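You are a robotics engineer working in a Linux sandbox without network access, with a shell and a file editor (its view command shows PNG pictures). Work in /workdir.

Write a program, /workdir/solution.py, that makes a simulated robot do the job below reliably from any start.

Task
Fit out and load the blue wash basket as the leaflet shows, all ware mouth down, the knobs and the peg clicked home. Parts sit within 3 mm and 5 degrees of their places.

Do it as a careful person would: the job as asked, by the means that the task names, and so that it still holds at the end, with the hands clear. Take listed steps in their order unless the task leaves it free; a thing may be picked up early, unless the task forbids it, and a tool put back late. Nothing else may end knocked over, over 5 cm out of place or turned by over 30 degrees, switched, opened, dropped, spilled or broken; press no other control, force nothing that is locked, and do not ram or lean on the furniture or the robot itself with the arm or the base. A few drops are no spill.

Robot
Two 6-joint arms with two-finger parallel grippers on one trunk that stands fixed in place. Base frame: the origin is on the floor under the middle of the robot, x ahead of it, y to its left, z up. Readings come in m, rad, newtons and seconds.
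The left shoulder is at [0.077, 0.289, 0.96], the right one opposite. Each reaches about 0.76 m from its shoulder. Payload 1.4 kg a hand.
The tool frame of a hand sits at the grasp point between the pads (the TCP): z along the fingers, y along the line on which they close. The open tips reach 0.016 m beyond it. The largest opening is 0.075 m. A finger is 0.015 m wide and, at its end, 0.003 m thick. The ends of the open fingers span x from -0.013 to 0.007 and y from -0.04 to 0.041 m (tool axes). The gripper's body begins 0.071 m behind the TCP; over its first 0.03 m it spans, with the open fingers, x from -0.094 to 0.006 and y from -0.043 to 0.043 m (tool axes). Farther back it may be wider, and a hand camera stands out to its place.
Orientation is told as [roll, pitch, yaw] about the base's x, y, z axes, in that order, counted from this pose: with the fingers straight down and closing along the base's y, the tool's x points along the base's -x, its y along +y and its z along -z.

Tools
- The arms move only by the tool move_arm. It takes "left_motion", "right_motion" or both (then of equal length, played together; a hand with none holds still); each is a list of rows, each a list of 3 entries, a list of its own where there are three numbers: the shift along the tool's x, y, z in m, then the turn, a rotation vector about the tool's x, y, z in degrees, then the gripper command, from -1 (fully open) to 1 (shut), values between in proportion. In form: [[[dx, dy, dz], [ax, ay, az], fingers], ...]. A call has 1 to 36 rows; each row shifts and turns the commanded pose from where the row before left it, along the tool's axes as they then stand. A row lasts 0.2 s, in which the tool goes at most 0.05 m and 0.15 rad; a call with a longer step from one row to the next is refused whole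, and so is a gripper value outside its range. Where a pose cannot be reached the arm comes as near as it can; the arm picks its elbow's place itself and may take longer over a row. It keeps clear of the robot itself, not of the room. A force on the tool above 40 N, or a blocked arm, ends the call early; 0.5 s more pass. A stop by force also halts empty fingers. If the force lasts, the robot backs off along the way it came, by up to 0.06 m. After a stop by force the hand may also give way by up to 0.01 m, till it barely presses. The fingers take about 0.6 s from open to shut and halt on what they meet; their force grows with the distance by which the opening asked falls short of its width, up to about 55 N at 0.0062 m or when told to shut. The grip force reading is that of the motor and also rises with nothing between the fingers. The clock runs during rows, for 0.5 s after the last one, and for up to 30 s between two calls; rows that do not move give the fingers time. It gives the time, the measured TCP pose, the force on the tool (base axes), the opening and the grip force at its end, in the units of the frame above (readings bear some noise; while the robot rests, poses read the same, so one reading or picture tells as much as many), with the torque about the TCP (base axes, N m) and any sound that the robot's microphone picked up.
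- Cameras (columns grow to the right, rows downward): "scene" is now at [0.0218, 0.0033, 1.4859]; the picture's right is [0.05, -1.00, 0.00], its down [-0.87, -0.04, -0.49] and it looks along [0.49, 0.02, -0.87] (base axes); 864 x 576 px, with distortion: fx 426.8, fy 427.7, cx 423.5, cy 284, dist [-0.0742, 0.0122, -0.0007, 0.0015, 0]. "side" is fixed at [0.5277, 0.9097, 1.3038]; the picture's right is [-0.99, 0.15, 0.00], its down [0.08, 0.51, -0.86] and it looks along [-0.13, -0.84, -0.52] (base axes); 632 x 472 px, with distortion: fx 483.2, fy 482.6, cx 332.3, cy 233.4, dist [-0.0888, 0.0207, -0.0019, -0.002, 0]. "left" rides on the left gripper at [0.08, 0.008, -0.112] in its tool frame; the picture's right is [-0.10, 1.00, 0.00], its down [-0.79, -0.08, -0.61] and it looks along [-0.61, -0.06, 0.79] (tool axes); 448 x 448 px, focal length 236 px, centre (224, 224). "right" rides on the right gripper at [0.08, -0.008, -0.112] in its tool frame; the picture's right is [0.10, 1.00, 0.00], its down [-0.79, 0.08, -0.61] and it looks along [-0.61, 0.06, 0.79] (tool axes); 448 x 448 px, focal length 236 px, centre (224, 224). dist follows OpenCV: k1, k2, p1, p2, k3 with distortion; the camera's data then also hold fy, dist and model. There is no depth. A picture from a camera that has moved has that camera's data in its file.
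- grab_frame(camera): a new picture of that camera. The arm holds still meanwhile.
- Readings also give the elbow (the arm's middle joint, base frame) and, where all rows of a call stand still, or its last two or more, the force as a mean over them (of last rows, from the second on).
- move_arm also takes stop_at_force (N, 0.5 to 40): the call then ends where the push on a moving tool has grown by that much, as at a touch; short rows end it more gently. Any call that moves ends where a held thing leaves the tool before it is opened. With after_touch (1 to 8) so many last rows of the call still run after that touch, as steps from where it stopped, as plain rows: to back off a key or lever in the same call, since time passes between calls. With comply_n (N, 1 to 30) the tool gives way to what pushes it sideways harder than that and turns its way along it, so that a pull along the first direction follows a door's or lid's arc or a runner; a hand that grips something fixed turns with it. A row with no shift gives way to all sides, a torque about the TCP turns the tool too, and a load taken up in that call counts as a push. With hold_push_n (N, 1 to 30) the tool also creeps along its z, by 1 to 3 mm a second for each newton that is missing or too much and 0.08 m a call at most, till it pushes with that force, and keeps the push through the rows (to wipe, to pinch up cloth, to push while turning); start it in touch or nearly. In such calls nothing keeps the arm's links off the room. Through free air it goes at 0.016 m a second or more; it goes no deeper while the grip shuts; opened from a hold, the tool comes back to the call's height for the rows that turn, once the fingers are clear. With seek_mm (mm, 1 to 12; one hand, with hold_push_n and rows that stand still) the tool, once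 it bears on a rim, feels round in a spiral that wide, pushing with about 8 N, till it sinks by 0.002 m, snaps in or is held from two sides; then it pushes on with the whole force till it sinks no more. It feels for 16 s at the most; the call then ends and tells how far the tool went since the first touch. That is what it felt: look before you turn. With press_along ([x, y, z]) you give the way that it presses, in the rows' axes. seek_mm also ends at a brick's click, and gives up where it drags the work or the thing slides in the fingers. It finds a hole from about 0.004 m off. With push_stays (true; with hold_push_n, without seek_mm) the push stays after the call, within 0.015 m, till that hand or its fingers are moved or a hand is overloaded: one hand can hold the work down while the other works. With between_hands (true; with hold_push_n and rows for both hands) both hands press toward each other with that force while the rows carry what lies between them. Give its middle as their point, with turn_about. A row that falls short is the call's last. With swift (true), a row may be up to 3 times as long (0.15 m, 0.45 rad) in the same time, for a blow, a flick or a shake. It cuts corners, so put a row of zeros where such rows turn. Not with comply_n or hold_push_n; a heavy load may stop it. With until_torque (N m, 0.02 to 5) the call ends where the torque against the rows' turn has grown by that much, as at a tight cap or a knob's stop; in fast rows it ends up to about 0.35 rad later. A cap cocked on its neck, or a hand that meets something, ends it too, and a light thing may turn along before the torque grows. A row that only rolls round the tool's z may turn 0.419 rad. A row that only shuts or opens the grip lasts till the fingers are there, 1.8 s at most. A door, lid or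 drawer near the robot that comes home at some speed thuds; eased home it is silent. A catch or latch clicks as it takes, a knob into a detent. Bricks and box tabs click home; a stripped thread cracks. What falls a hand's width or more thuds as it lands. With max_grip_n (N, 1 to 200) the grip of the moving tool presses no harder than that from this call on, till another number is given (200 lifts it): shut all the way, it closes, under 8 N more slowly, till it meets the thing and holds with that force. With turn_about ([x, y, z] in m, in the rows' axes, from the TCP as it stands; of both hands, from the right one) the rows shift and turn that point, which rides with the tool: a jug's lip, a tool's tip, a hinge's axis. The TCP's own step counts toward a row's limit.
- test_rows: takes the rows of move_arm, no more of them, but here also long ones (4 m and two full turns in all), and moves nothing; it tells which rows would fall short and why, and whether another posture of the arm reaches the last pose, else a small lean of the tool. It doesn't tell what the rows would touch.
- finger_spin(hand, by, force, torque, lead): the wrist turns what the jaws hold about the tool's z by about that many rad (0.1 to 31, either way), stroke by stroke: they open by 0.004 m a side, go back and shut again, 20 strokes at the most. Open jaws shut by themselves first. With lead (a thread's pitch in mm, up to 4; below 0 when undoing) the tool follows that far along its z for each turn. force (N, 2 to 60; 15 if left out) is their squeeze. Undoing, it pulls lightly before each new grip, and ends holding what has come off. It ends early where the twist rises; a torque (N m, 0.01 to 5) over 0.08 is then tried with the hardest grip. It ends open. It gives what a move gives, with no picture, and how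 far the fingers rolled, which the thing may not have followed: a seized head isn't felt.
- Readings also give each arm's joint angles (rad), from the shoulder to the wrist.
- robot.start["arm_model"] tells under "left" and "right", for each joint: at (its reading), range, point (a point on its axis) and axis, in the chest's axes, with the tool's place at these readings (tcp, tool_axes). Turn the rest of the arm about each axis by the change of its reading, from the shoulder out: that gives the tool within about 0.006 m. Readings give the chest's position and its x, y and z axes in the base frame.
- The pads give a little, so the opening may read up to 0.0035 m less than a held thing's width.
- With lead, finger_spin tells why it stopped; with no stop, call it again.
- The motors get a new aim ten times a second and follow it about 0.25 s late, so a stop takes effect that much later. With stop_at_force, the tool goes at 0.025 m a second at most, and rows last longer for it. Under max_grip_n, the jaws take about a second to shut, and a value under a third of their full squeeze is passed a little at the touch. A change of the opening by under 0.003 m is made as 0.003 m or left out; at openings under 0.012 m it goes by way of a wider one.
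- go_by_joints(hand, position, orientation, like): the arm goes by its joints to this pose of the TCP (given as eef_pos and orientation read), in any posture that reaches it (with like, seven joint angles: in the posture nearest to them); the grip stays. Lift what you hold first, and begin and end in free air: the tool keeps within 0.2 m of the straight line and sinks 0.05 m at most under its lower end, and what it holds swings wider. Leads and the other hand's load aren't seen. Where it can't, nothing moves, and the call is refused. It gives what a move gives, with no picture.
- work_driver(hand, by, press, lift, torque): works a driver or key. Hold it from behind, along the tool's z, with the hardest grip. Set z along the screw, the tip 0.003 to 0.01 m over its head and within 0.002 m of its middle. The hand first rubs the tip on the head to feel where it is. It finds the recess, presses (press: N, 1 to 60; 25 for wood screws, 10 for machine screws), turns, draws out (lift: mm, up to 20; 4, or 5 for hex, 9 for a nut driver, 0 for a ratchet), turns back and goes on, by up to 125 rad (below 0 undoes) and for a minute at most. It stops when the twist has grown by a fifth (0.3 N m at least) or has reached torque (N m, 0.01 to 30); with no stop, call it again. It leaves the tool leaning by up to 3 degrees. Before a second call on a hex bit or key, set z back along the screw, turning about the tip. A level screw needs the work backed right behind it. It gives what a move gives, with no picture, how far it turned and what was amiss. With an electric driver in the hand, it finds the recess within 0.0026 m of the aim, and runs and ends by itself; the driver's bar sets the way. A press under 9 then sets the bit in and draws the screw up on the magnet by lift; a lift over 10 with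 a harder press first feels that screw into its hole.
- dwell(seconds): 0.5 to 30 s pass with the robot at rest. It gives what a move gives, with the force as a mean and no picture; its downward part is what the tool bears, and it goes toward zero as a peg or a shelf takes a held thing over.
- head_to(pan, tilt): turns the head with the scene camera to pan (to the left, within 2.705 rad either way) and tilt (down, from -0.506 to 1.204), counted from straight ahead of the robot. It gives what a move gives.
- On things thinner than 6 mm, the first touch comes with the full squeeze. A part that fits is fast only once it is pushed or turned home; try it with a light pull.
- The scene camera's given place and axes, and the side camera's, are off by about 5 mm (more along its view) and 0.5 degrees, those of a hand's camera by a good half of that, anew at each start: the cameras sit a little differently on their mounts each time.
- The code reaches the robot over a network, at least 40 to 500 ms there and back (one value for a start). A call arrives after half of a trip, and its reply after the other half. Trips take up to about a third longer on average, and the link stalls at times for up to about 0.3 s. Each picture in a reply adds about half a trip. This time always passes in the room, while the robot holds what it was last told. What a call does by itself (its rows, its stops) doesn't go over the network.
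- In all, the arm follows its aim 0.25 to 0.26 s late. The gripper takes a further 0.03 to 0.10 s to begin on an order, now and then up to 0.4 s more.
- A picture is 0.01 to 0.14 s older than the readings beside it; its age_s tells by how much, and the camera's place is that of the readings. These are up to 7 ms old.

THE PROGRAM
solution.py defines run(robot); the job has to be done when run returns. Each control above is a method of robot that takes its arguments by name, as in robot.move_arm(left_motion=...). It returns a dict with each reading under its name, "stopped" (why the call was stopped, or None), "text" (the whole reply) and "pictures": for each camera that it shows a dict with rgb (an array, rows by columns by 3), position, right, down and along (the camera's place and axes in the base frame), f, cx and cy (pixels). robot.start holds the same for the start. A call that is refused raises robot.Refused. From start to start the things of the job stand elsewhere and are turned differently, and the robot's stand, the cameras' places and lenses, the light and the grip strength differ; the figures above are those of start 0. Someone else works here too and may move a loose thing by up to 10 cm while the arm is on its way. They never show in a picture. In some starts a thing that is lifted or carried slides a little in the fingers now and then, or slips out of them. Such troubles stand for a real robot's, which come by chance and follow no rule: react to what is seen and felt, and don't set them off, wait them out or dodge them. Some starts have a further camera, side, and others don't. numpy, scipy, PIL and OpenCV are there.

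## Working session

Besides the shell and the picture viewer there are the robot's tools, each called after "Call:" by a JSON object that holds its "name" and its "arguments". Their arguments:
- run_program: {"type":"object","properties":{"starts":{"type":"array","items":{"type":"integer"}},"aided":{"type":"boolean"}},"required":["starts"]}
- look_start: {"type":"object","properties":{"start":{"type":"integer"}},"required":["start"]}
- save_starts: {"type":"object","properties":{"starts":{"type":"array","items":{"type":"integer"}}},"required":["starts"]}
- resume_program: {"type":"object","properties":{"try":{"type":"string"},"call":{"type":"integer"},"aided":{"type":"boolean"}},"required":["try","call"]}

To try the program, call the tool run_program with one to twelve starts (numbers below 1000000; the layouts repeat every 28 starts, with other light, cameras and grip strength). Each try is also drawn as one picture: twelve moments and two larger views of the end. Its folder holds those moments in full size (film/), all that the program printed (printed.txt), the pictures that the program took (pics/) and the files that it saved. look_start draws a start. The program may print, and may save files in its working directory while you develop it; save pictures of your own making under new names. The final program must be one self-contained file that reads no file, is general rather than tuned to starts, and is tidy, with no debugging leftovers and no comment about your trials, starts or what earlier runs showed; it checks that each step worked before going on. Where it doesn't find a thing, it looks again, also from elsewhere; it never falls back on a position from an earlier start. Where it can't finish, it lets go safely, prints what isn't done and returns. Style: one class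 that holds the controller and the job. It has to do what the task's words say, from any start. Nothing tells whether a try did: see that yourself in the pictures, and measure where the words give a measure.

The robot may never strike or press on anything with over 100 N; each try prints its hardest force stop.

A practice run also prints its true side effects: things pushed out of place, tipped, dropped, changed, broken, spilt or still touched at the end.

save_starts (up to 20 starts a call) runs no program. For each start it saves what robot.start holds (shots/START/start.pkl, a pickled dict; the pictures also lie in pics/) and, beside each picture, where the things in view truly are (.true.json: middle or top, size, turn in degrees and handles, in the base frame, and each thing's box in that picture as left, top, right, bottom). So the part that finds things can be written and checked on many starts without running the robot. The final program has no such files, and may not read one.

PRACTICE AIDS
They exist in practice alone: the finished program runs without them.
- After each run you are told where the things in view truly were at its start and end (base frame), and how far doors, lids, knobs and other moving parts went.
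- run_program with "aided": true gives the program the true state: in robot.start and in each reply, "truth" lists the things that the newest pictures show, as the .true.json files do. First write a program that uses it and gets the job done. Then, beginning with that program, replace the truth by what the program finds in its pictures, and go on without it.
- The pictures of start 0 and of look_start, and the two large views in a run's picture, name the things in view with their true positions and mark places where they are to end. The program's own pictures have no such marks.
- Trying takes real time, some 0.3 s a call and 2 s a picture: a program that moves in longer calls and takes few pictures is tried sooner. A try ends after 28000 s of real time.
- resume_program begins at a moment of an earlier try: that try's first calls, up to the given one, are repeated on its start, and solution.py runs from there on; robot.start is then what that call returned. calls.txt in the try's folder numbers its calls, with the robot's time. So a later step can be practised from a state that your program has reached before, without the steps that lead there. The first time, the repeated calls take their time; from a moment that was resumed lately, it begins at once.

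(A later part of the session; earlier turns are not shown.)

```bash
cd /workdir; cat src/f_control.py; cat dev/lib.py dev/s1.py dev/t5.py; cat build.sh
```

```text
# ---------------------------------------------------------------- controller and job

FRICTION = rad([0.2, 0.9, 0.7, 0.55, 0.45, 0.42])
BACKLASH = rad([0.15, 0.04, 0.04, 0.03, 0.04, 0.1])
ARM_SPREAD = np.r_[rad([0.6, 0.6, 1.0, 3.0, 1.8, 2.2]), 0.012, 0.006, 0.004]
LOOK_NOISE = np.r_[0.0007, 0.0007, 0.0007, rad([0.15, 0.15, 0.15])]


class BasketLoader:
    """Drives both arms, keeps track of every part, and does the leaflet's steps in their order."""

    def __init__(self, robot):
        self.robot, self.reply = robot, robot.start
        self.arms = {}
        for hand in SIDE:
            read = self.read_pose(hand)
            self.arms[hand] = Record(
                command=read, q=inverse(hand, read), lag=np.array([-FRICTION, FRICTION]), play=np.zeros(6),
                grip=-1.0, mount=CAMERA_IN_TOOL[hand], mounts=[], local=np.eye(4), held=None, looks=0)
        # The filter's state: each arm's joint offsets and shift, then the basket's x, y and turn.
        self.state = np.zeros(21)
        self.covariance = np.diag(np.r_[ARM_SPREAD, ARM_SPREAD, 0.002, 0.002, 0.006] ** 2)
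        self.parts = []

    # ------------------------------------------------------------ where the hands truly are

    def read_pose(self, hand):
        turn = Rotation.from_euler("xyz", self.reply[hand + "_orientation"]).as_matrix()
        return pose(self.reply[hand + "_eef_pos"], turn @ FINGERS_DOWN)

    def errors(self, hand, state=None):
        own = (self.state if state is None else state)[0 if hand == "left" else 9:]
        return own[:6], own[6:9]

    def modelled_pose(self, hand, q, state=None):
        offsets, shift = self.errors(hand, state)
        return shifted(forward(hand, q - self.arms[hand].play + offsets), shift)

    def tool(self, hand):
        arm = self.arms[hand]
        return self.modelled_pose(hand, arm.q) @ arm.local

    def joints(self, hand, T, local=True):
        """The joint angles, as they would read, that put the tool truly at T; None when out of reach."""
        offsets, shift = self.errors(hand)
        q = inverse(hand, shifted(T @ inv(self.arms[hand].local) if local else T, -shift))
        return None if q is None else q - offsets

    def basket(self, state=None):
        x, y, turn = (self.state if state is None else state)[18:]
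        return pose([x, y, TABLE], rz(turn))

    def opening(self, hand):
        return self.reply[hand + "_grip_width"]

    # ------------------------------------------------------------ moving

    def take_reply(self, reply):
        self.reply = reply
        for hand in SIDE:
            self.take_joints(hand, inverse(hand, self.read_pose(hand)))

    def take_joints(self, hand, q):
        arm = self.arms[hand]
        if q is not None:
            arm.play, arm.q = np.clip(arm.play + q - arm.q, -BACKLASH, BACKLASH), q

    def send(self, hand, commands, **options):
        """Plays a list of commanded poses, one or more rows each. Tells whether all were played."""
        arm, rows, last = self.arms[hand], [], self.arms[hand].command
        for T in commands:
            step = to_vector(inv(last) @ T)
            n = int(max(np.linalg.norm(step[:3]) / 0.048, np.linalg.norm(step[3:]) / 0.145)) + 1
            for i in range(n):
                shift = to_pose(step * i / n)[:3, :3].T @ step[:3] / n
                rows.append([shift.tolist(), np.degrees(step[3:] / n).tolist(), float(arm.grip)])
            last = T
        for i in range(0, len(rows), 36):
            self.take_reply(self.robot.move_arm(**{hand + "_motion": rows[i:i + 36]}, **options))
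            if self.reply["stopped"]:
                arm.command = self.read_pose(hand)
                return False
        arm.command = last
        return True

    def drive(self, hand, path, rest=1, **options):
        """Follows a path of joint angles, leading each joint by its friction and backlash."""
        arm = self.arms[hand]
        start, before = arm.q, arm.q - arm.play
        aim = inverse(hand, arm.command)
        aim, way, commands = start.copy() if aim is None else aim, np.zeros(6), []
        for q in path:
            moves = np.abs(q - before) > rad(0.04)
            way[moves] = np.sign(q - before)[moves]
            before = np.where(moves, q, before)
            aim = np.where(way == 0, aim, q + way * BACKLASH + np.where(way > 0, arm.lag[1], arm.lag[0]))
            aim[2] = max(aim[2], JOINT_LOW[2])
            commands.append(forward(hand, np.clip(aim, JOINT_LOW, JOINT_HIGH)))
        played = self.send(hand, commands + commands[-1:] * rest, **options)
        if played and not options:
            gentle = np.abs(arm.q - start) < rad(6)
            for j in np.flatnonzero(way):
                side = int(way[j] > 0)
                change = np.clip(aim[j] - arm.q[j] - arm.lag[side, j], -FRICTION[j], FRICTION[j])
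                arm.lag[side, j] += change * (0.8 if gentle[j] else 0.2)
                arm.lag[1 - side, j] += change * (0.3 if gentle[j] else 0.1)
        return played

    def glide(self, hand, T, speed=0.012, **options):
        """Moves the tool straight to T, by speed metres a row, easing in at the end."""
        now = self.tool(hand)
        step = to_vector(inv(now) @ T)
        n = int(max(np.linalg.norm(step[:3]) / speed, np.linalg.norm(step[3:]) / (6 * speed)) + 0.8)
        shares = list(np.arange(1, n) / max(n, 1)) + [1 - 0.3 / n] * (n > 0) + [1] if n else [1]
        path = [self.joints(hand, now @ to_pose(step * share)) for share in shares]
        if any(q is None for q in path):
            return False
        return self.drive(hand, path, **options)

    def set_fingers(self, hand, opening, **options):
        arm = self.arms[hand]
        arm.grip = np.clip(1 - 2 * opening / FULL_OPENING, -1, 1)
        self.send(hand, [arm.command], **options)

    # ------------------------------------------------------------ looking

    def look(self, hand):
        """A picture from a hand, placed by the calibrated arm, with the fingers masked out."""
        arm = self.arms[hand]
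        view = make_view(self.robot.grab_frame(camera=hand)["pictures"][hand])
        self.take_joints(hand, inverse(hand, view.T @ inv(CAMERA_IN_TOOL[hand])))
        view.valid[300:] = 0
        fingers = finger_hulls(self.opening(hand))
        if len(arm.mounts) < 7 and self.opening(hand) > 0.07:
            view.T = arm.mount
            fit = fit_edges(view, -40 * np.log(8 - contrast(view, "dark")), lambda T: outline(view, fingers, T, 3),
                            np.eye(4), [0.006] * 3 + [1e-5] * 3, [24, 16, 10, 5, 3, 2], strong=8)
            if fit.score > 0.5:
                arm.mounts.append(arm.mount[:3, 3] - fit.T[:3, 3])
                arm.mount = pose(np.median(arm.mounts, axis=0), arm.mount[:3, :3])
        view.T = arm.mount
        covered = np.zeros_like(view.valid)
        for corners in fingers:
            fill_hull(covered, project(view, np.eye(4), corners), 1)
        view.valid[cv2.dilate(covered, np.ones((5, 5))) > 0] = 0
        view.T = self.tool(hand) @ arm.mount
        return view

    def sight_basket(self, hand, view, solids=(), coarse=False):
        """Fits the basket in a hand's view and updates the arm's calibration and the basket's place by it."""
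        arm, B = self.arms[hand], self.basket()
        spread = [0.02] * 3 + [0.08] * 3 if coarse else [0.004] * 3 + [0.012] * 3
        fit = fit_basket(view, B, spread, solids, coarse)
        if fit.score < 0.25 or fit.count < 40:
            return False
        seen = inv(self.tool(hand)) @ fit.T

        def misfit(state):
            return to_vector(inv(self.modelled_pose(hand, arm.q, state)) @ self.basket(state) @ inv(seen))

        lever = np.eye(6)
        lever[:3, :3] = lever[3:, 3:] = seen[:3, :3]
        lever[:3, 3:] = np.cross(seen[:3, 3], seen[:3, :3].T).T
        noise = lever @ np.linalg.inv(fit.information + np.eye(6)) @ lever.T + np.diag(LOOK_NOISE**2)
        state = self.state
        for _ in range(3):
            error = misfit(state)
            H = np.array([misfit(state + 1e-5 * e) - error for e in np.eye(21)]).T / 1e-5
            gain = self.covariance @ H.T @ np.linalg.inv(H @ self.covariance @ H.T + noise)
            state = self.state - gain @ (error + H @ (self.state - state))
        self.state, self.covariance = state, self.covariance - gain @ H @ self.covariance
        arm.local = to_pose(LOOK_NOISE**2 * np.linalg.solve(noise, misfit(state)))
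        arm.looks += 1
        view.T = self.tool(hand) @ arm.mount
        self.last = Record(fit=fit, jump=to_vector(inv(B) @ fit.T))
        return True

import glob,pickle,os,sys,time
for _f in sorted(glob.glob('/workdir/src/[a-z]_*.py')): exec(compile(open(_f).read(),_f,'exec'),globals())
np.set_printoptions(precision=4,suppress=True,linewidth=200)
def Rof(o): return Rotation.from_euler('xyz',o).as_matrix()@FINGERS_DOWN
def tool(r,h): return pose(r[h+'_eef_pos'],Rof(r[h+'_orientation']))
def draw(view,uvs,sc=2,cols=((255,255,0),(0,255,255),(255,0,255)),crop=None,rot=True,rad_=12):
    im=cv2.resize(view.rgb.clip(0,255).astype(np.uint8),None,fx=sc,fy=sc,interpolation=cv2.INTER_CUBIC)
    for k,uv in enumerate(uvs):
        for p in np.clip(uv,-999,1999): cv2.circle(im,tuple(int(x) for x in np.round(((p+.5)*sc-.5)*16)),rad_,cols[k%len(cols)],-1,cv2.LINE_AA,4)
    if crop is not None: im=cv2.copyMakeBorder(im,400,400,400,400,0)[400+int(crop[1]*sc):400+int(crop[1]*sc)+int(crop[3]*sc),400+int(crop[0]*sc):400+int(crop[0]*sc)+int(crop[2]*sc)]
    elif view.rgb.shape[0]==448: im=im[:int(330*sc)]
    return np.ascontiguousarray(im[::-1,::-1]) if rot and view.rgb.shape[0]==448 else im
def tile(ims,cols,out='/workdir/v/a.png',labels=None):
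    H=max(i.shape[0] for i in ims); W=max(i.shape[1] for i in ims)
    ims=[cv2.copyMakeBorder(i,0,H-i.shape[0],0,W-i.shape[1],0) for i in ims]
    if labels is not None:
        for i,l in zip(ims,labels): cv2.putText(i,str(l),(3,13),0,.45,(0,255,255),1)
    while len(ims)%cols: ims.append(ims[0]*0)
    cv2.imwrite(out,np.vstack([np.hstack(ims[i:i+cols]) for i in range(0,len(ims),cols)])[...,::-1])
def loadviews():
    D=pickle.load(open('/workdir/dev/views.pkl','rb'))
    for s in D:
        for v in D[s][0]: v.rgb=v.rgb.astype(np.float32)
    return D
def truths(th,name): return [pose(t['centre'],rz(rad(t['yaw']))) for t in th if t['name']==name]
def ruled(v,T,ex,ey,a,b,res,o=(0,0,0),step=.01):
    A,B=np.meshgrid(np.arange(a[0],a[1],res),np.arange(b[1],b[0],-res)); P=np.array(o)+A[...,None]*np.array(ex)+B[...,None]*np.array(ey)
    uv=project(v,T,P).astype(np.float32); im=(255*(cv2.remap(v.rgb,uv[...,0],uv[...,1],cv2.INTER_CUBIC).clip(0,255)/255)**.7).astype(np.uint8)
    for x in np.arange(np.ceil(a[0]/step)*step,a[1],step):
        for y in np.arange(np.ceil(b[0]/step)*step,b[1],step):
            cv2.circle(im,(int(round((x-a[0])/res)),int(round((b[1]-y)/res))),1 if abs(x)>1e-6 and abs(y)>1e-6 else 2,(0,255,255),-1)
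    return im
from lib import *
import json
def scenes():
    for s in (2,3,7,13,14,21):
        L=pickle.load(open(f'runs/008_start{s}/log.pkl','rb')); yield s,make_view(L[0]['pic']),L[0]['truth']
    for s in map(int,sys.argv[1:]):
        yield s,make_view(pickle.load(open(f'shots/{s}/start.pkl','rb'))['pictures']['scene']),json.load(open(glob.glob(f'shots/{s}/pics/*scene.true.json')[0]))['things']
NAME={'grid':'hold-down grid','knob':'lock knob'}; ims=[]
for s,v,th in scenes():
    t=time.time(); B=find_basket(v); b=truths(th,'wash basket')[0]@pose([0,.01,0]); out=[s,'B',np.round((B-b)[:2,3]*1000),round(np.degrees(wrap(yaw_of(B)-yaw_of(b))),1),round(socket_evidence(v,B))]; uv=[]
    x0=min(t['centre'][0] for t in th if t['name']=='milk pot')-.083
    allowed=lambda P:(P[...,0]>x0-.16)&(P[...,0]<x0+.26)&(P[...,1]>-.5)&(P[...,1]<.65)&(np.abs(apply(inv(B),P)[...,:2]).max(-1)>.125)
    for k in STEPS:
        n=len(k.places); F=find_parts(v,k,n+1,lambda p:TABLE+TRAY_TOP,allowed); tr=truths(th,NAME.get(k.name,k.name))
        out+=['|',k.name[:2],' '.join('%d/%d'%(f.rank*100,min([np.linalg.norm((f.T-T)[:2,3]-(B-b)[:2,3])*1000 for T in tr]+[999])) for f in F)]
        uv+=[f.pixels for f in F[:n]]
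    print(*out,round(time.time()-t,1),flush=True); c=project(v,B,np.zeros(3)); ims.append(draw(v,[np.vstack(uv)],1.7,crop=(c[0]-260,c[1]-110,520,210),rad_=5))
tile(ims[:6],2)
import pickle
np.set_printoptions(precision=2,suppress=True,linewidth=200)
def run(robot):
    j=BasketLoader(robot); rng=np.random.default_rng(1)
    def go(h,T):
        a=j.arms[h]; a.local=np.eye(4); q=j.joints(h,T); n=int(np.abs(q-a.q).max()/.09)+2
        t=np.r_[np.arange(1,n)/n,1-.3/n,1]; j.drive(h,[a.q+x*(q-a.q) for x in t])
    for h,s in SIDE.items(): go(h,pose([.24,.3*s+.06*(s>0),1.06],tool_axes(0,rad(30))))
    robot.head_to(pan=.1,tilt=1.0); th=robot.grab_frame(camera='scene')['truth']
    b=[t for t in th if t['name']=='wash basket'][0]; B=pose([*b['centre'][:2],TABLE],rz(rad(b['yaw'])))@pose([0,.01,0])
    j.state[18:]=[B[0,3],B[1,3],yaw_of(B)]; h='left'; c=B[:3,3]; az=np.arctan2(c[1]-.3,c[0]-.06); u=rz(az)[:,0]
    for yaw,tilt,r,z in ((0,20,-.03,.9),(70,0,-.06,.87),(-70,10,-.04,.87),(0,5,-.08,.87),(0,35,.04,.87)):
        go(h,pose(np.r_[(c+r*u)[:2],z],tool_axes(az+rad(yaw),rad(tilt)))); v=j.look(h); ok=j.sight_basket(h,v,coarse=j.arms[h].looks<2)
        print(ok,round(j.last.fit.score,2),j.last.jump*[1e3,1e3,1e3,57,57,57],to_vector(j.arms[h].local)[:3]*1e3)
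    for k in range(6):
        T=pose(np.r_[(c-.05*u)[:2]+rng.normal(size=2)*.02,.86],tool_axes(az+rad(rng.uniform(-60,60)),rad(rng.uniform(0,20))))
        go(h,shifted(T,[0,0,.04])); out=[]
        for dz in (.02,.01,.004,.004,-.006):
            G=shifted(T,[0,0,dz]); j.glide(h,G); e1=j.tool(h)[:3,3]-G[:3,3]
            j.sight_basket(h,j.look(h)); out+=[np.round(e1*1e3,1),np.round((j.tool(h)[:3,3]-G[:3,3])*1e3,1),'|']
        print(*out)
    print('lag',np.degrees(j.arms[h].lag),'clock',j.reply['clock'])
    j.set_fingers(h,0); B=j.basket()
    P=min([apply(B,[sx*POST,sy*.027,HANDLE_TOP]) for sx in(1,-1) for sy in (1,-1)],key=lambda p:np.hypot(p[0]-.06,p[1]-.3))
    yaw=az+wrap(yaw_of(B)-az,np.pi); T=pose(P,tool_axes(yaw))@pose([-.002,0,-.016])
    go(h,shifted(T,[0,0,.05])); j.sight_basket(h,j.look(h)); j.glide(h,shifted(T,[0,0,.01])); j.glide(h,shifted(T,[0,0,.006]))
    def say(t): print(t,(j.tool(h)[:3,3]-T[:3,3])*1e3,'cmd-read',(j.arms[h].command[:3,3]-j.read_pose(h)[:3,3])*1e3,j.reply[h+'_wrist_force'],j.reply['stopped'],j.reply['clock'])
    say('above')
    for d in (.002,.005,.01,.02,.03):
        a=j.arms[h]; j.drive(h,[j.joints(h,shifted(T,[0,0,-d]))],rest=2,max_grip_n=200); say(d)
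    j.sight_basket(h,j.look(h)); say('seen'); j.glide(h,shifted(T,[0,0,.015]),max_grip_n=200); j.sight_basket(h,j.look(h)); j.glide(h,shifted(T,[0,0,.008])); say('above')
    j.glide(h,shifted(T,[0,0,-.02]),.004,stop_at_force=4); say('touch')
    j.send(h,[j.arms[h].command]*12,hold_push_n=20); say('push'); print(j.reply['text'].split('head pan')[1], j.reply['text'].split('clock')[0])
    j.take_reply(robot.dwell(seconds=1)); say('after')
    j.glide(h,shifted(T,[0,0,.03]),max_grip_n=200); say('up')
    R=j.read_pose(h); j.take_reply(robot.go_by_joints(hand=h,position=list(R[:3,3]),orientation=j.reply[h+'_orientation'])); j.arms[h].command=R; say('gbj')
    j.send(h,[R]); say('still')
    go(h,shifted(T,[0,0,.1]))
#!/bin/bash
cd /workdir; cat src/[a-z]_*.py "$@" > solution.py; python3 -m py_compile solution.py && date
```

```bash
cd /workdir; export OMP_NUM_THREADS=1; python3 dev/s1.py; ls runs runs/008_start2 start0/pics shots/0/pics; cat shots/0/pics/*scene.true.json | head -c 2500
```

```text
2 B [4. 7.] -0.5 111 | pe 31/999 | lo 61/4 50/4 | up 54/5 49/7 7/12 | sa 91/0 88/1 56/543 52/598 | ta 80/0 79/0 72/0 | mi 53/1 51/1 43/2 | gr 35/7 34/25 | kn 10/665 4.8
3 B [-7.  3.] -0.0 121 | pe 28/999 11/999 | lo 54/1 51/1 | up 40/1 | sa 93/2 85/3 52/523 51/571 | ta 88/4 78/3 58/4 | mi 35/2 33/4 30/4 | gr 38/4 27/20 | kn 28/153 4.4
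7 B [-4. -7.] 0.1 105 | pe 36/999 | lo 76/1 38/31 | up 65/1 64/3 | sa 91/4 88/3 63/6 61/494 | ta 81/4 75/3 74/2 | mi 61/5 59/5 48/4 | gr 42/2 35/3 | kn 81/2 50/227 13/937 3.9
13 B [-12. -14.] 0.1 128 | pe 39/999 | lo 63/3 16/67 | up 61/3 | sa 69/5 67/3 54/6 50/555 | ta 75/4 71/4 60/3 | mi 52/6 50/4 50/6 | gr 51/0 43/18 | kn 60/113 45/3 14/647 4.3
14 B [-4. -4.] -0.4 102 | pe 21/999 11/999 | lo 60/5 53/5 | up 53/5 | sa 92/1 87/1 54/534 53/585 | ta 86/2 85/2 72/1 | mi 49/2 45/2 44/1 | gr 32/6 22/20 | kn 25/74 3.9
21 B [ 4. -3.] -0.1 126 | pe 29/999 | lo 62/3 55/3 | up 52/5 28/22 | sa 82/2 78/1 55/537 50/631 | ta 84/0 78/1 65/2 | mi 60/3 55/3 50/2 | gr 50/3 40/16 | kn 29/56 27/2 4.2
runs:
003_start1
004_start1
005_start1
006_start1
007_start1
008_start13
008_start14
008_start2
008_start21
008_start3
008_start7
009_start2
009_start7
010_start2

runs/008_start2:
calls.txt
film
film.png
log.pkl
pics
printed.txt
solution.py
tr.pkl

shots/0/pics:
000_left.json
000_left.png
000_left.true.json
000_right.json
000_right.png
000_right.true.json
000_scene.json
000_scene.png
000_scene.true.json
000_side.json
000_side.png
000_side.true.json

start0/pics:
000_left.json
000_left.png
000_right.json
000_right.png
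000_scene.json
000_scene.png
000_side.json
000_side.png
{"time_s": 0.0, "things": [{"name": "wash basket", "centre": [0.5, 0.051, 0.789], "size": [0.243, 0.223, 0.099], "yaw": -29.0, "tilt": 0, "foot_top_z": [0.74, 0.839], "box": [345, 187, 477, 317]}, {"name": "lower divider", "centre": [0.356, 0.38, 0.767], "size": [0.194, 0.003, 0.038], "yaw": -94.0, "tilt": 0, "foot_top_z": [0.748, 0.786], "box": [188, 298, 288, 318]}, {"name": "upper divider", "centre": [0.423, 0.375, 0.767], "size": [0.194, 0.003, 0.038], "yaw": -94.0, "tilt": 0, "foot_top_z": [0.748, 0.786], "box": [200, 268, 297, 288]}, {"name": "lower divider", "centre": [0.389, 0.378, 0.767], "size": [0.194, 0.003, 0.038], "yaw": -94.0, "tilt": 0, "foot_top_z": [0.748, 0.786], "box": [194, 282, 293, 303]}, {"name": "upper divider", "centre": [0.457, 0.373, 0.767], "size": [0.194, 0.003, 0.038], "yaw": -94.0, "tilt": 0, "foot_top_z": [0.748, 0.786], "box": [206, 253, 302, 273]}, {"name": "sauce pot", "centre": [0.518, -0.26, 0.779], "size": [0.053, 0.05, 0.062], "yaw": -90.0, "tilt": 180, "foot_top_z": [0.748, 0.81], "box": [550, 231, 581, 267]}, {"name": "sauce pot", "centre": [0.435, -0.177, 0.779], "size": [0.053, 0.05, 0.062], "yaw": -90.0, "tilt": 180, "foot_top_z": [0.748, 0.81], "box": [513, 264, 543, 301]}, {"name": "sauce pot", "centre": [0.601, -0.343, 0.779], "size": [0.053, 0.05, 0.062], "yaw": -90.0, "tilt": 180, "foot_top_z": [0.748, 0.81], "box": [584, 200, 616, 236]}, {"name": "tasting cup", "centre": [0.435, -0.343, 0.781], "size": [0.051, 0.048, 0.066], "yaw": -90.0, "tilt": 180, "foot_top_z": [0.748, 0.814], "box": [596, 268, 631, 304]}, {"name": "tasting cup", "centre": [0.601, -0.177, 0.781], "size": [0.051, 0.048, 0.066], "yaw": -90.0, "tilt": 180, "foot_top_z": [0.748, 0.814], "box": [509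, 196, 536, 232]}, {"name": "tasting cup", "centre": [0.435, -0.26, 0.781], "size": [0.051, 0.048, 0.066], "yaw": -90.0, "tilt": 180, "foot_top_z": [0.748, 0.814], "box": [555, 266, 587, 302]}, {"name": "milk pot", "centre": [0.518, -0.343, 0.779], "size": [0.05, 0.048, 0.061], "yaw": -90.0, "tilt": 180, "foot_top_z": [0.748, 0.809], "box": [591, 232, 624, 267]}, {"name": "milk pot", "centre": [0.518, -0.177, 0.779], "size": [0.05, 0.048, 0.061], "yaw": -90.0, "tilt": 180, "foot_top_z": [0.748, 0.809], "box": [511, 229, 540, 264]}, {"name": "milk pot", "centre": [0.601, -0.26, 0.779], "size": [0.05, 0.048, 0.061], "yaw": -90.0, "tilt": 180, "foot_top_z": [0.748, 0.809], "box": [547, 199, 577, 233]}, {"name": "hold-down grid", "centre": [0.57, 0.3
```

View /workdir/start0/pics/000_scene.png

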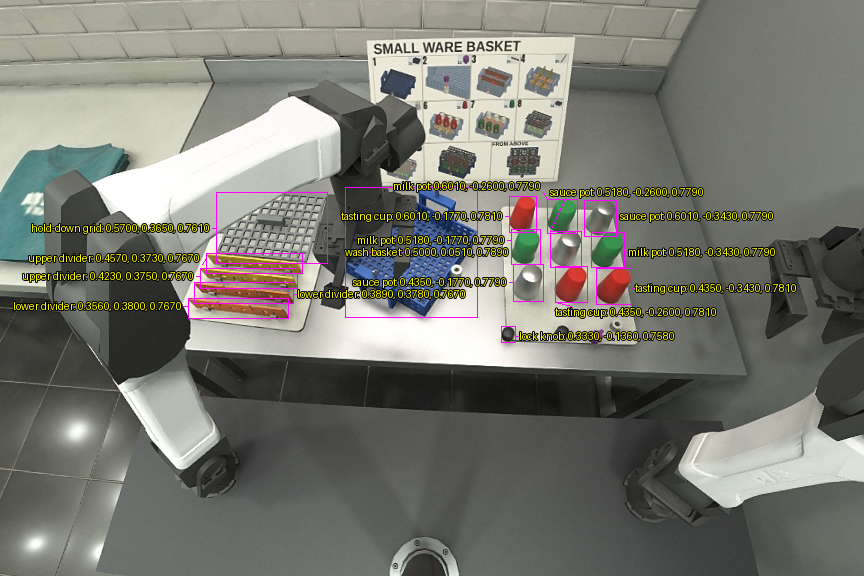

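View /workdir/v/a.png

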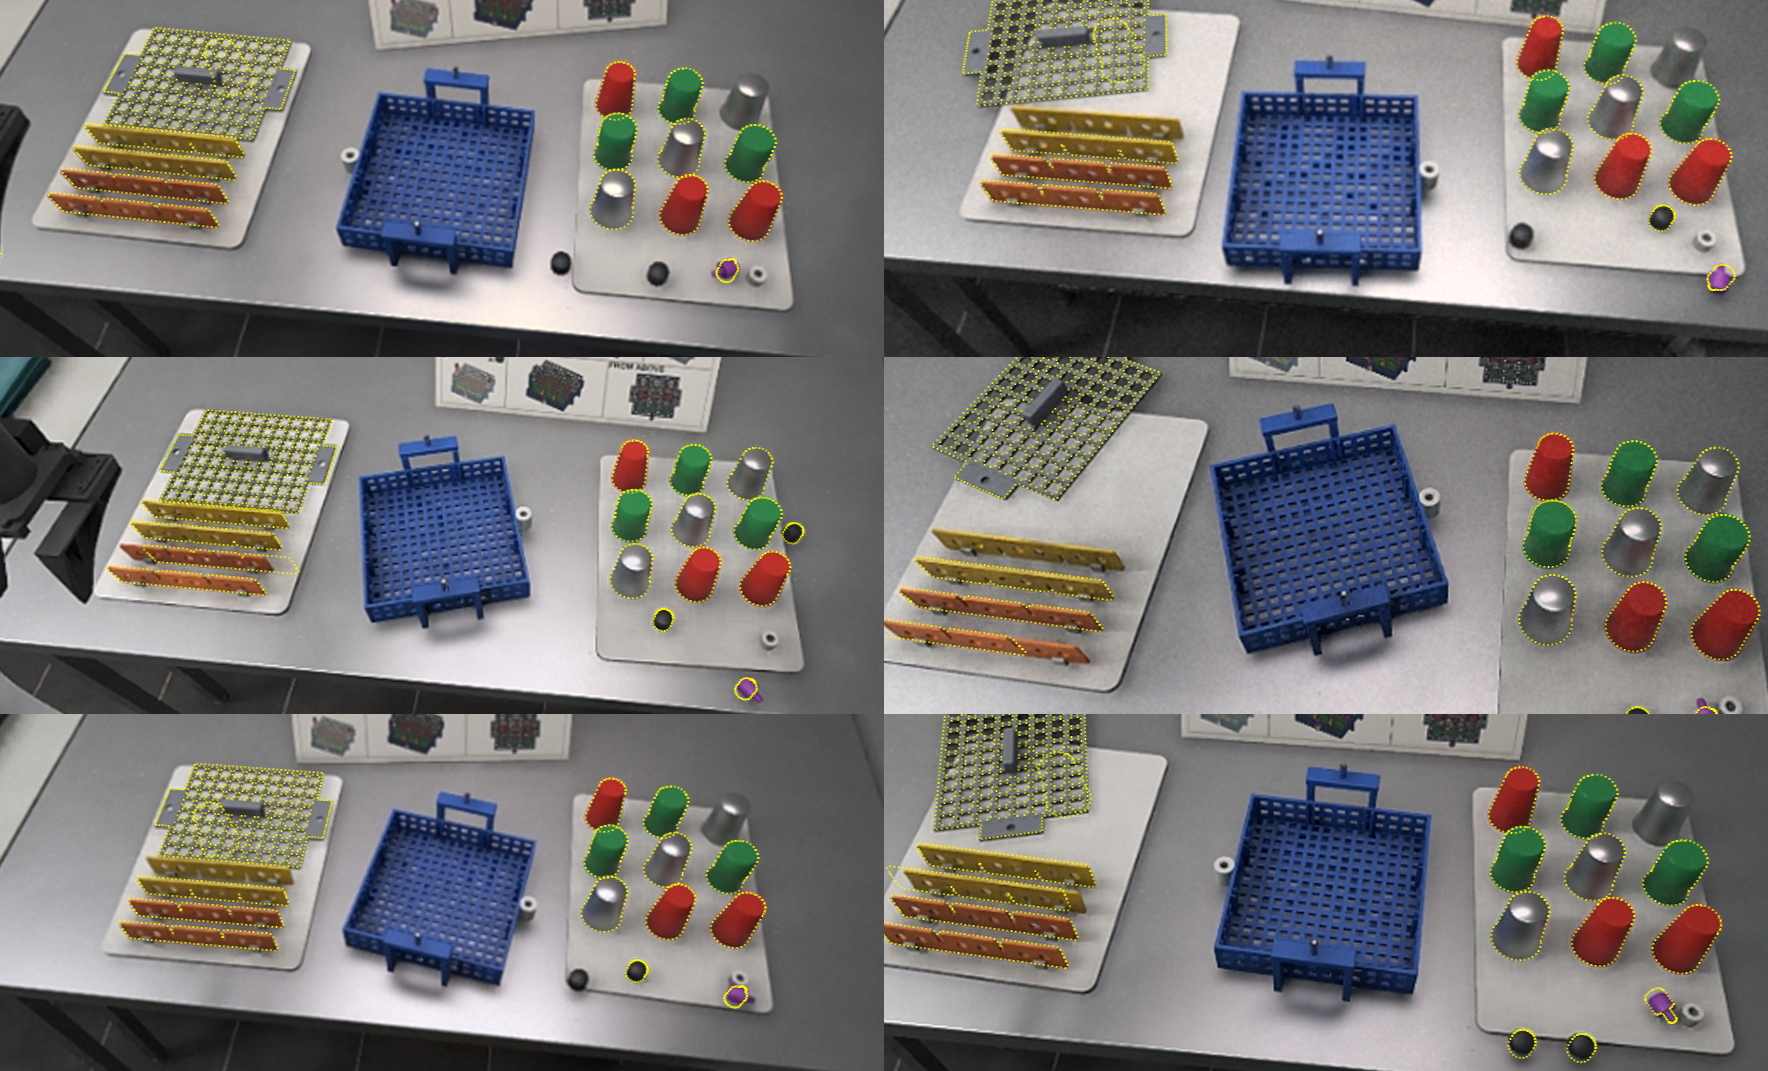

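```bash
cd /workdir; cat > dev/lay.py <<'E'
from lib import *
import json
for s in range(28):
    th={}
    for f in glob.glob(f'shots/{s}/pics/*.true.json'):
        for t in json.load(open(f))['things']: th[(t['name'],tuple(t['centre']))]=t
    th=list(th.values())
    g=lambda n:[t for t in th if t['name']==n]
    cups=np.array([t['centre'][:2] for t in th if t['name'] in('sauce pot','tasting cup','milk pot')]); c=(cups.min(0)+cups.max(0))/2
    d=[t for t in th if 'divider' in t['name']]; dm=np.mean([t['centre'][:2] for t in d],0)
    b=g('wash basket')[0]
    print(s,'B',b['centre'][:2],b['yaw'],'cups',len(cups),c,g('milk pot')[0]['yaw'],'div',len(d),dm.round(3),d[0]['yaw'],'grid',[(t['centre'],t['yaw']) for t in g('hold-down grid')],'kn',[((np.array(t['centre'][:2])-c).round(3).tolist(),t['centre'][2],t['tilt']) for t in g('lock knob')])
print(set(t['name'] for t in th))
E
python3 dev/lay.py; cat runs/008_start13/printed.txt | head -50; cat runs/008_start13/calls.txt | head
```

```text
0 B [0.5, 0.051] -29.0 cups 9 [ 0.518 -0.26 ] -90.0 div 4 [0.406 0.376] -94.0 grid [([0.57, 0.365, 0.761], -94.0)] kn [([-0.185, 0.124], 0.758, 0)]
1 B [0.516, -0.012] 89.0 cups 9 [ 0.5345 -0.3105] -92.0 div 4 [0.417 0.32 ] -92.0 grid [([0.607, 0.364, 0.761], 82.0)] kn [([-0.223, 0.113], 0.75, 0)]
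2 B [0.504, 0.142] 178.0 cups 9 [ 0.568 -0.16 ] -90.0 div 4 [0.466 0.484] -91.0 grid [([0.63, 0.482, 0.761], -91.0)] kn [([-0.161, 0.14], 0.75, 0)]
3 B [0.504, 0.067] 4.0 cups 9 [ 0.623  -0.2475] -90.0 div 4 [0.501 0.345] -90.0 grid [([0.683, 0.424, 0.761], -77.0)] kn [([-0.17, 0.11], 0.758, 0)]
4 B [0.493, 0.07] -90.0 cups 9 [ 0.518 -0.21 ] -90.0 div 4 [0.4   0.421] -93.0 grid [([0.564, 0.411, 0.761], -93.0)] kn [([-0.188, 0.14], 0.75, 0)]
5 B [0.49, 0.147] 170.0 cups 9 [ 0.568 -0.16 ] -90.0 div 4 [0.451 0.452] -90.0 grid [([0.615, 0.453, 0.761], -90.0)] kn [([-0.206, 0.047], 0.75, 0)]
6 B [0.508, 0.126] -78.0 cups 9 [ 0.568 -0.16 ] -90.0 div 4 [0.464 0.429] -88.0 grid [([0.628, 0.435, 0.761], -88.0)] kn [([-0.175, 0.107], 0.758, 0)]
7 B [0.472, 0.168] 16.0 cups 9 [ 0.518 -0.156] -88.0 div 4 [0.418 0.488] -90.0 grid [([0.582, 0.487, 0.761], -90.0)] kn [([0.007, -0.137], 0.754, 24)]
8 B [0.539, 0.131] 169.0 cups 9 [ 0.565 -0.162] -89.0 div 4 [0.451 0.445] -90.0 grid [([0.655, 0.483, 0.761], 171.0)] kn [([-0.187, 0.109], 0.758, 0)]
9 B [0.463, 0.037] -177.0 cups 9 [ 0.568 -0.26 ] -90.0 div 4 [0.464 0.355] -91.0 grid [([0.696, 0.368, 0.761], 178.0)] kn [([-0.158, 0.083], 0.758, 0)]
10 B [0.371, 0.125] -6.0 cups 9 [ 0.468 -0.16 ] -90.0 div 4 [0.359 0.469] -95.0 grid [([0.57, 0.519, 0.761], -101.0)] kn [([-0.189, 0.085], 0.758, 0)]
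11 B [0.526, 0.007] 91.0 cups 9 [ 0.57  -0.302] -91.0 div 4 [0.464 0.304] -92.0 grid [([0.686, 0.374, 0.761], -119.0)] kn [([-0.148, 0.107], 0.758, 0)]
12 B [0.487, 0.144] 115.0 cups 9 [ 0.568 -0.16 ] -90.0 div 4 [0.451 0.445] -90.0 grid [([0.664, 0.507, 0.761], 103.0)] kn [([-0.207, 0.073], 0.75, 0)]
13 B [0.459, 0.142] 21.0 cups 9 [ 0.468 -0.16 ] -90.0 div 4 [0.352 0.451] -92.0 grid [([0.598, 0.502, 0.761], -19.0)] kn [([-0.211, 0.106], 0.751, 90)]
14 B [0.506, 0.035] -10.0 cups 9 [ 0.585  -0.2495] -92.0 div 4 [0.456 0.344] -89.0 grid [([0.62, 0.347, 0.761], -89.0)] kn [([-0.183, 0.118], 0.758, 0)]
15 B [0.426, 0.02] -3.0 cups 9 [ 0.518 -0.26 ] -90.0 div 4 [0.411 0.307] -90.0 grid [([0.575, 0.307, 0.761], -90.0)] kn [([-0.204, 0.127], 0.754, 24)]
16 B [0.447, 0.165] -179.0 cups 9 [ 0.5215 -0.1535] -87.0 div 4 [0.401 0.445] -90.0 grid [([0.579, 0.475, 0.761], 93.0)] kn [([-0.159, 0.108], 0.758, 0)]
17 B [0.414, 0.153] 70.0 cups 9 [ 0.468 -0.16 ] -90.0 div 4 [0.362 0.457] -89.0 grid [([0.6, 0.487, 0.761], 177.0)] kn [([-0.158, 0.083], 0.758, 0)]
18 B [0.403, 0.166] 0.0 cups 9 [ 0.5295 -0.1575] -87.0 div 4 [0.401 0.445] -90.0 grid [([0.565, 0.445, 0.761], -90.0)] kn [([-0.159, 0.107], 0.758, 0)]
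19 B [0.489, 0.12] -92.0 cups 9 [ 0.518 -0.21 ] -90.0 div 4 [0.4 0.4] -90.0 grid [([0.598, 0.468, 0.761], 108.0)] kn [([-0.207, -0.013], 0.75, 0)]
20 B [0.521, 0.035] -96.0 cups 9 [ 0.568 -0.26 ] -90.0 div 4 [0.451 0.345] -90.0 grid [([0.63, 0.36, 0.761], 92.0)] kn [([-0.199, 0.143], 0.751, 90)]
21 B [0.517, 0.035] 177.0 cups 9 [ 0.568 -0.26 ] -90.0 div 4 [0.458 0.378] -93.0 grid [([0.68, 0.424, 0.761], -165.0)] kn [([-0.204, 0.083], 0.754, 25)]
22 B [0.504, 0.12] -177.0 cups 9 [ 0.618 -0.21 ] -90.0 div 4 [0.505 0.404] -93.0 grid [([0.668, 0.396, 0.761], -93.0)] kn [([-0.206, 0.018], 0.75, 0)]
23 B [0.482, -0.012] 149.0 cups 9 [ 0.568 -0.31 ] -90.0 div 4 [0.466 0.298] -90.0 grid [([0.663, 0.342, 0.761], -88.0)] kn [([-0.158, 0.083], 0.758, 0)]
24 B [0.437, 0.156] -86.0 cups 9 [ 0.4755 -0.1435] -96.0 div 4 [0.359 0.442] -90.0 grid [([0.522, 0.512, 0.761], -93.0)] kn [([-0.164, 0.114], 0.758, 0)]
25 B [0.559, 0.098] 174.0 cups 9 [ 0.584  -0.2055] -90.0 div 4 [0.449 0.408] -83.0 grid [([0.612, 0.428, 0.761], -83.0)] kn [([-0.182, 0.096], 0.758, 0)]
26 B [0.55, 0.144] -1.0 cups 9 [ 0.5785 -0.1655] -88.0 div 4 [0.46  0.452] -91.0 grid [([0.624, 0.449, 0.761], -91.0)] kn [([-0.198, 0.142], 0.75, 0)]
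27 B [0.532, 0.152] -11.0 cups 9 [ 0.568 -0.16 ] -90.0 div 4 [0.449 0.469] -93.0 grid [([0.613, 0.46, 0.761], -93.0)] kn [([-0.181, 0.124], 0.758, 0)]
{'wash basket', 'sauce pot', 'lower divider', 'tasting cup', 'hold-down grid', 'milk pot', 'lock knob', 'upper divider'}
STOP stopped in row 4 (right hand): the arm was blocked; the commanded pose is now the measured one
STOP stopped in row 12 (right hand): the arm was blocked; the commanded pose is now the measured one
1 3.7 s move_arm
2 7.7 s move_arm
3 9.1 s head_to
4 9.3 s grab_frame
5 13.4 s move_arm
6 14.6 s dwell
7 14.7 s grab_frame
8 17.4 s move_arm
9 18.5 s dwell
10 18.7 s grab_frame
```

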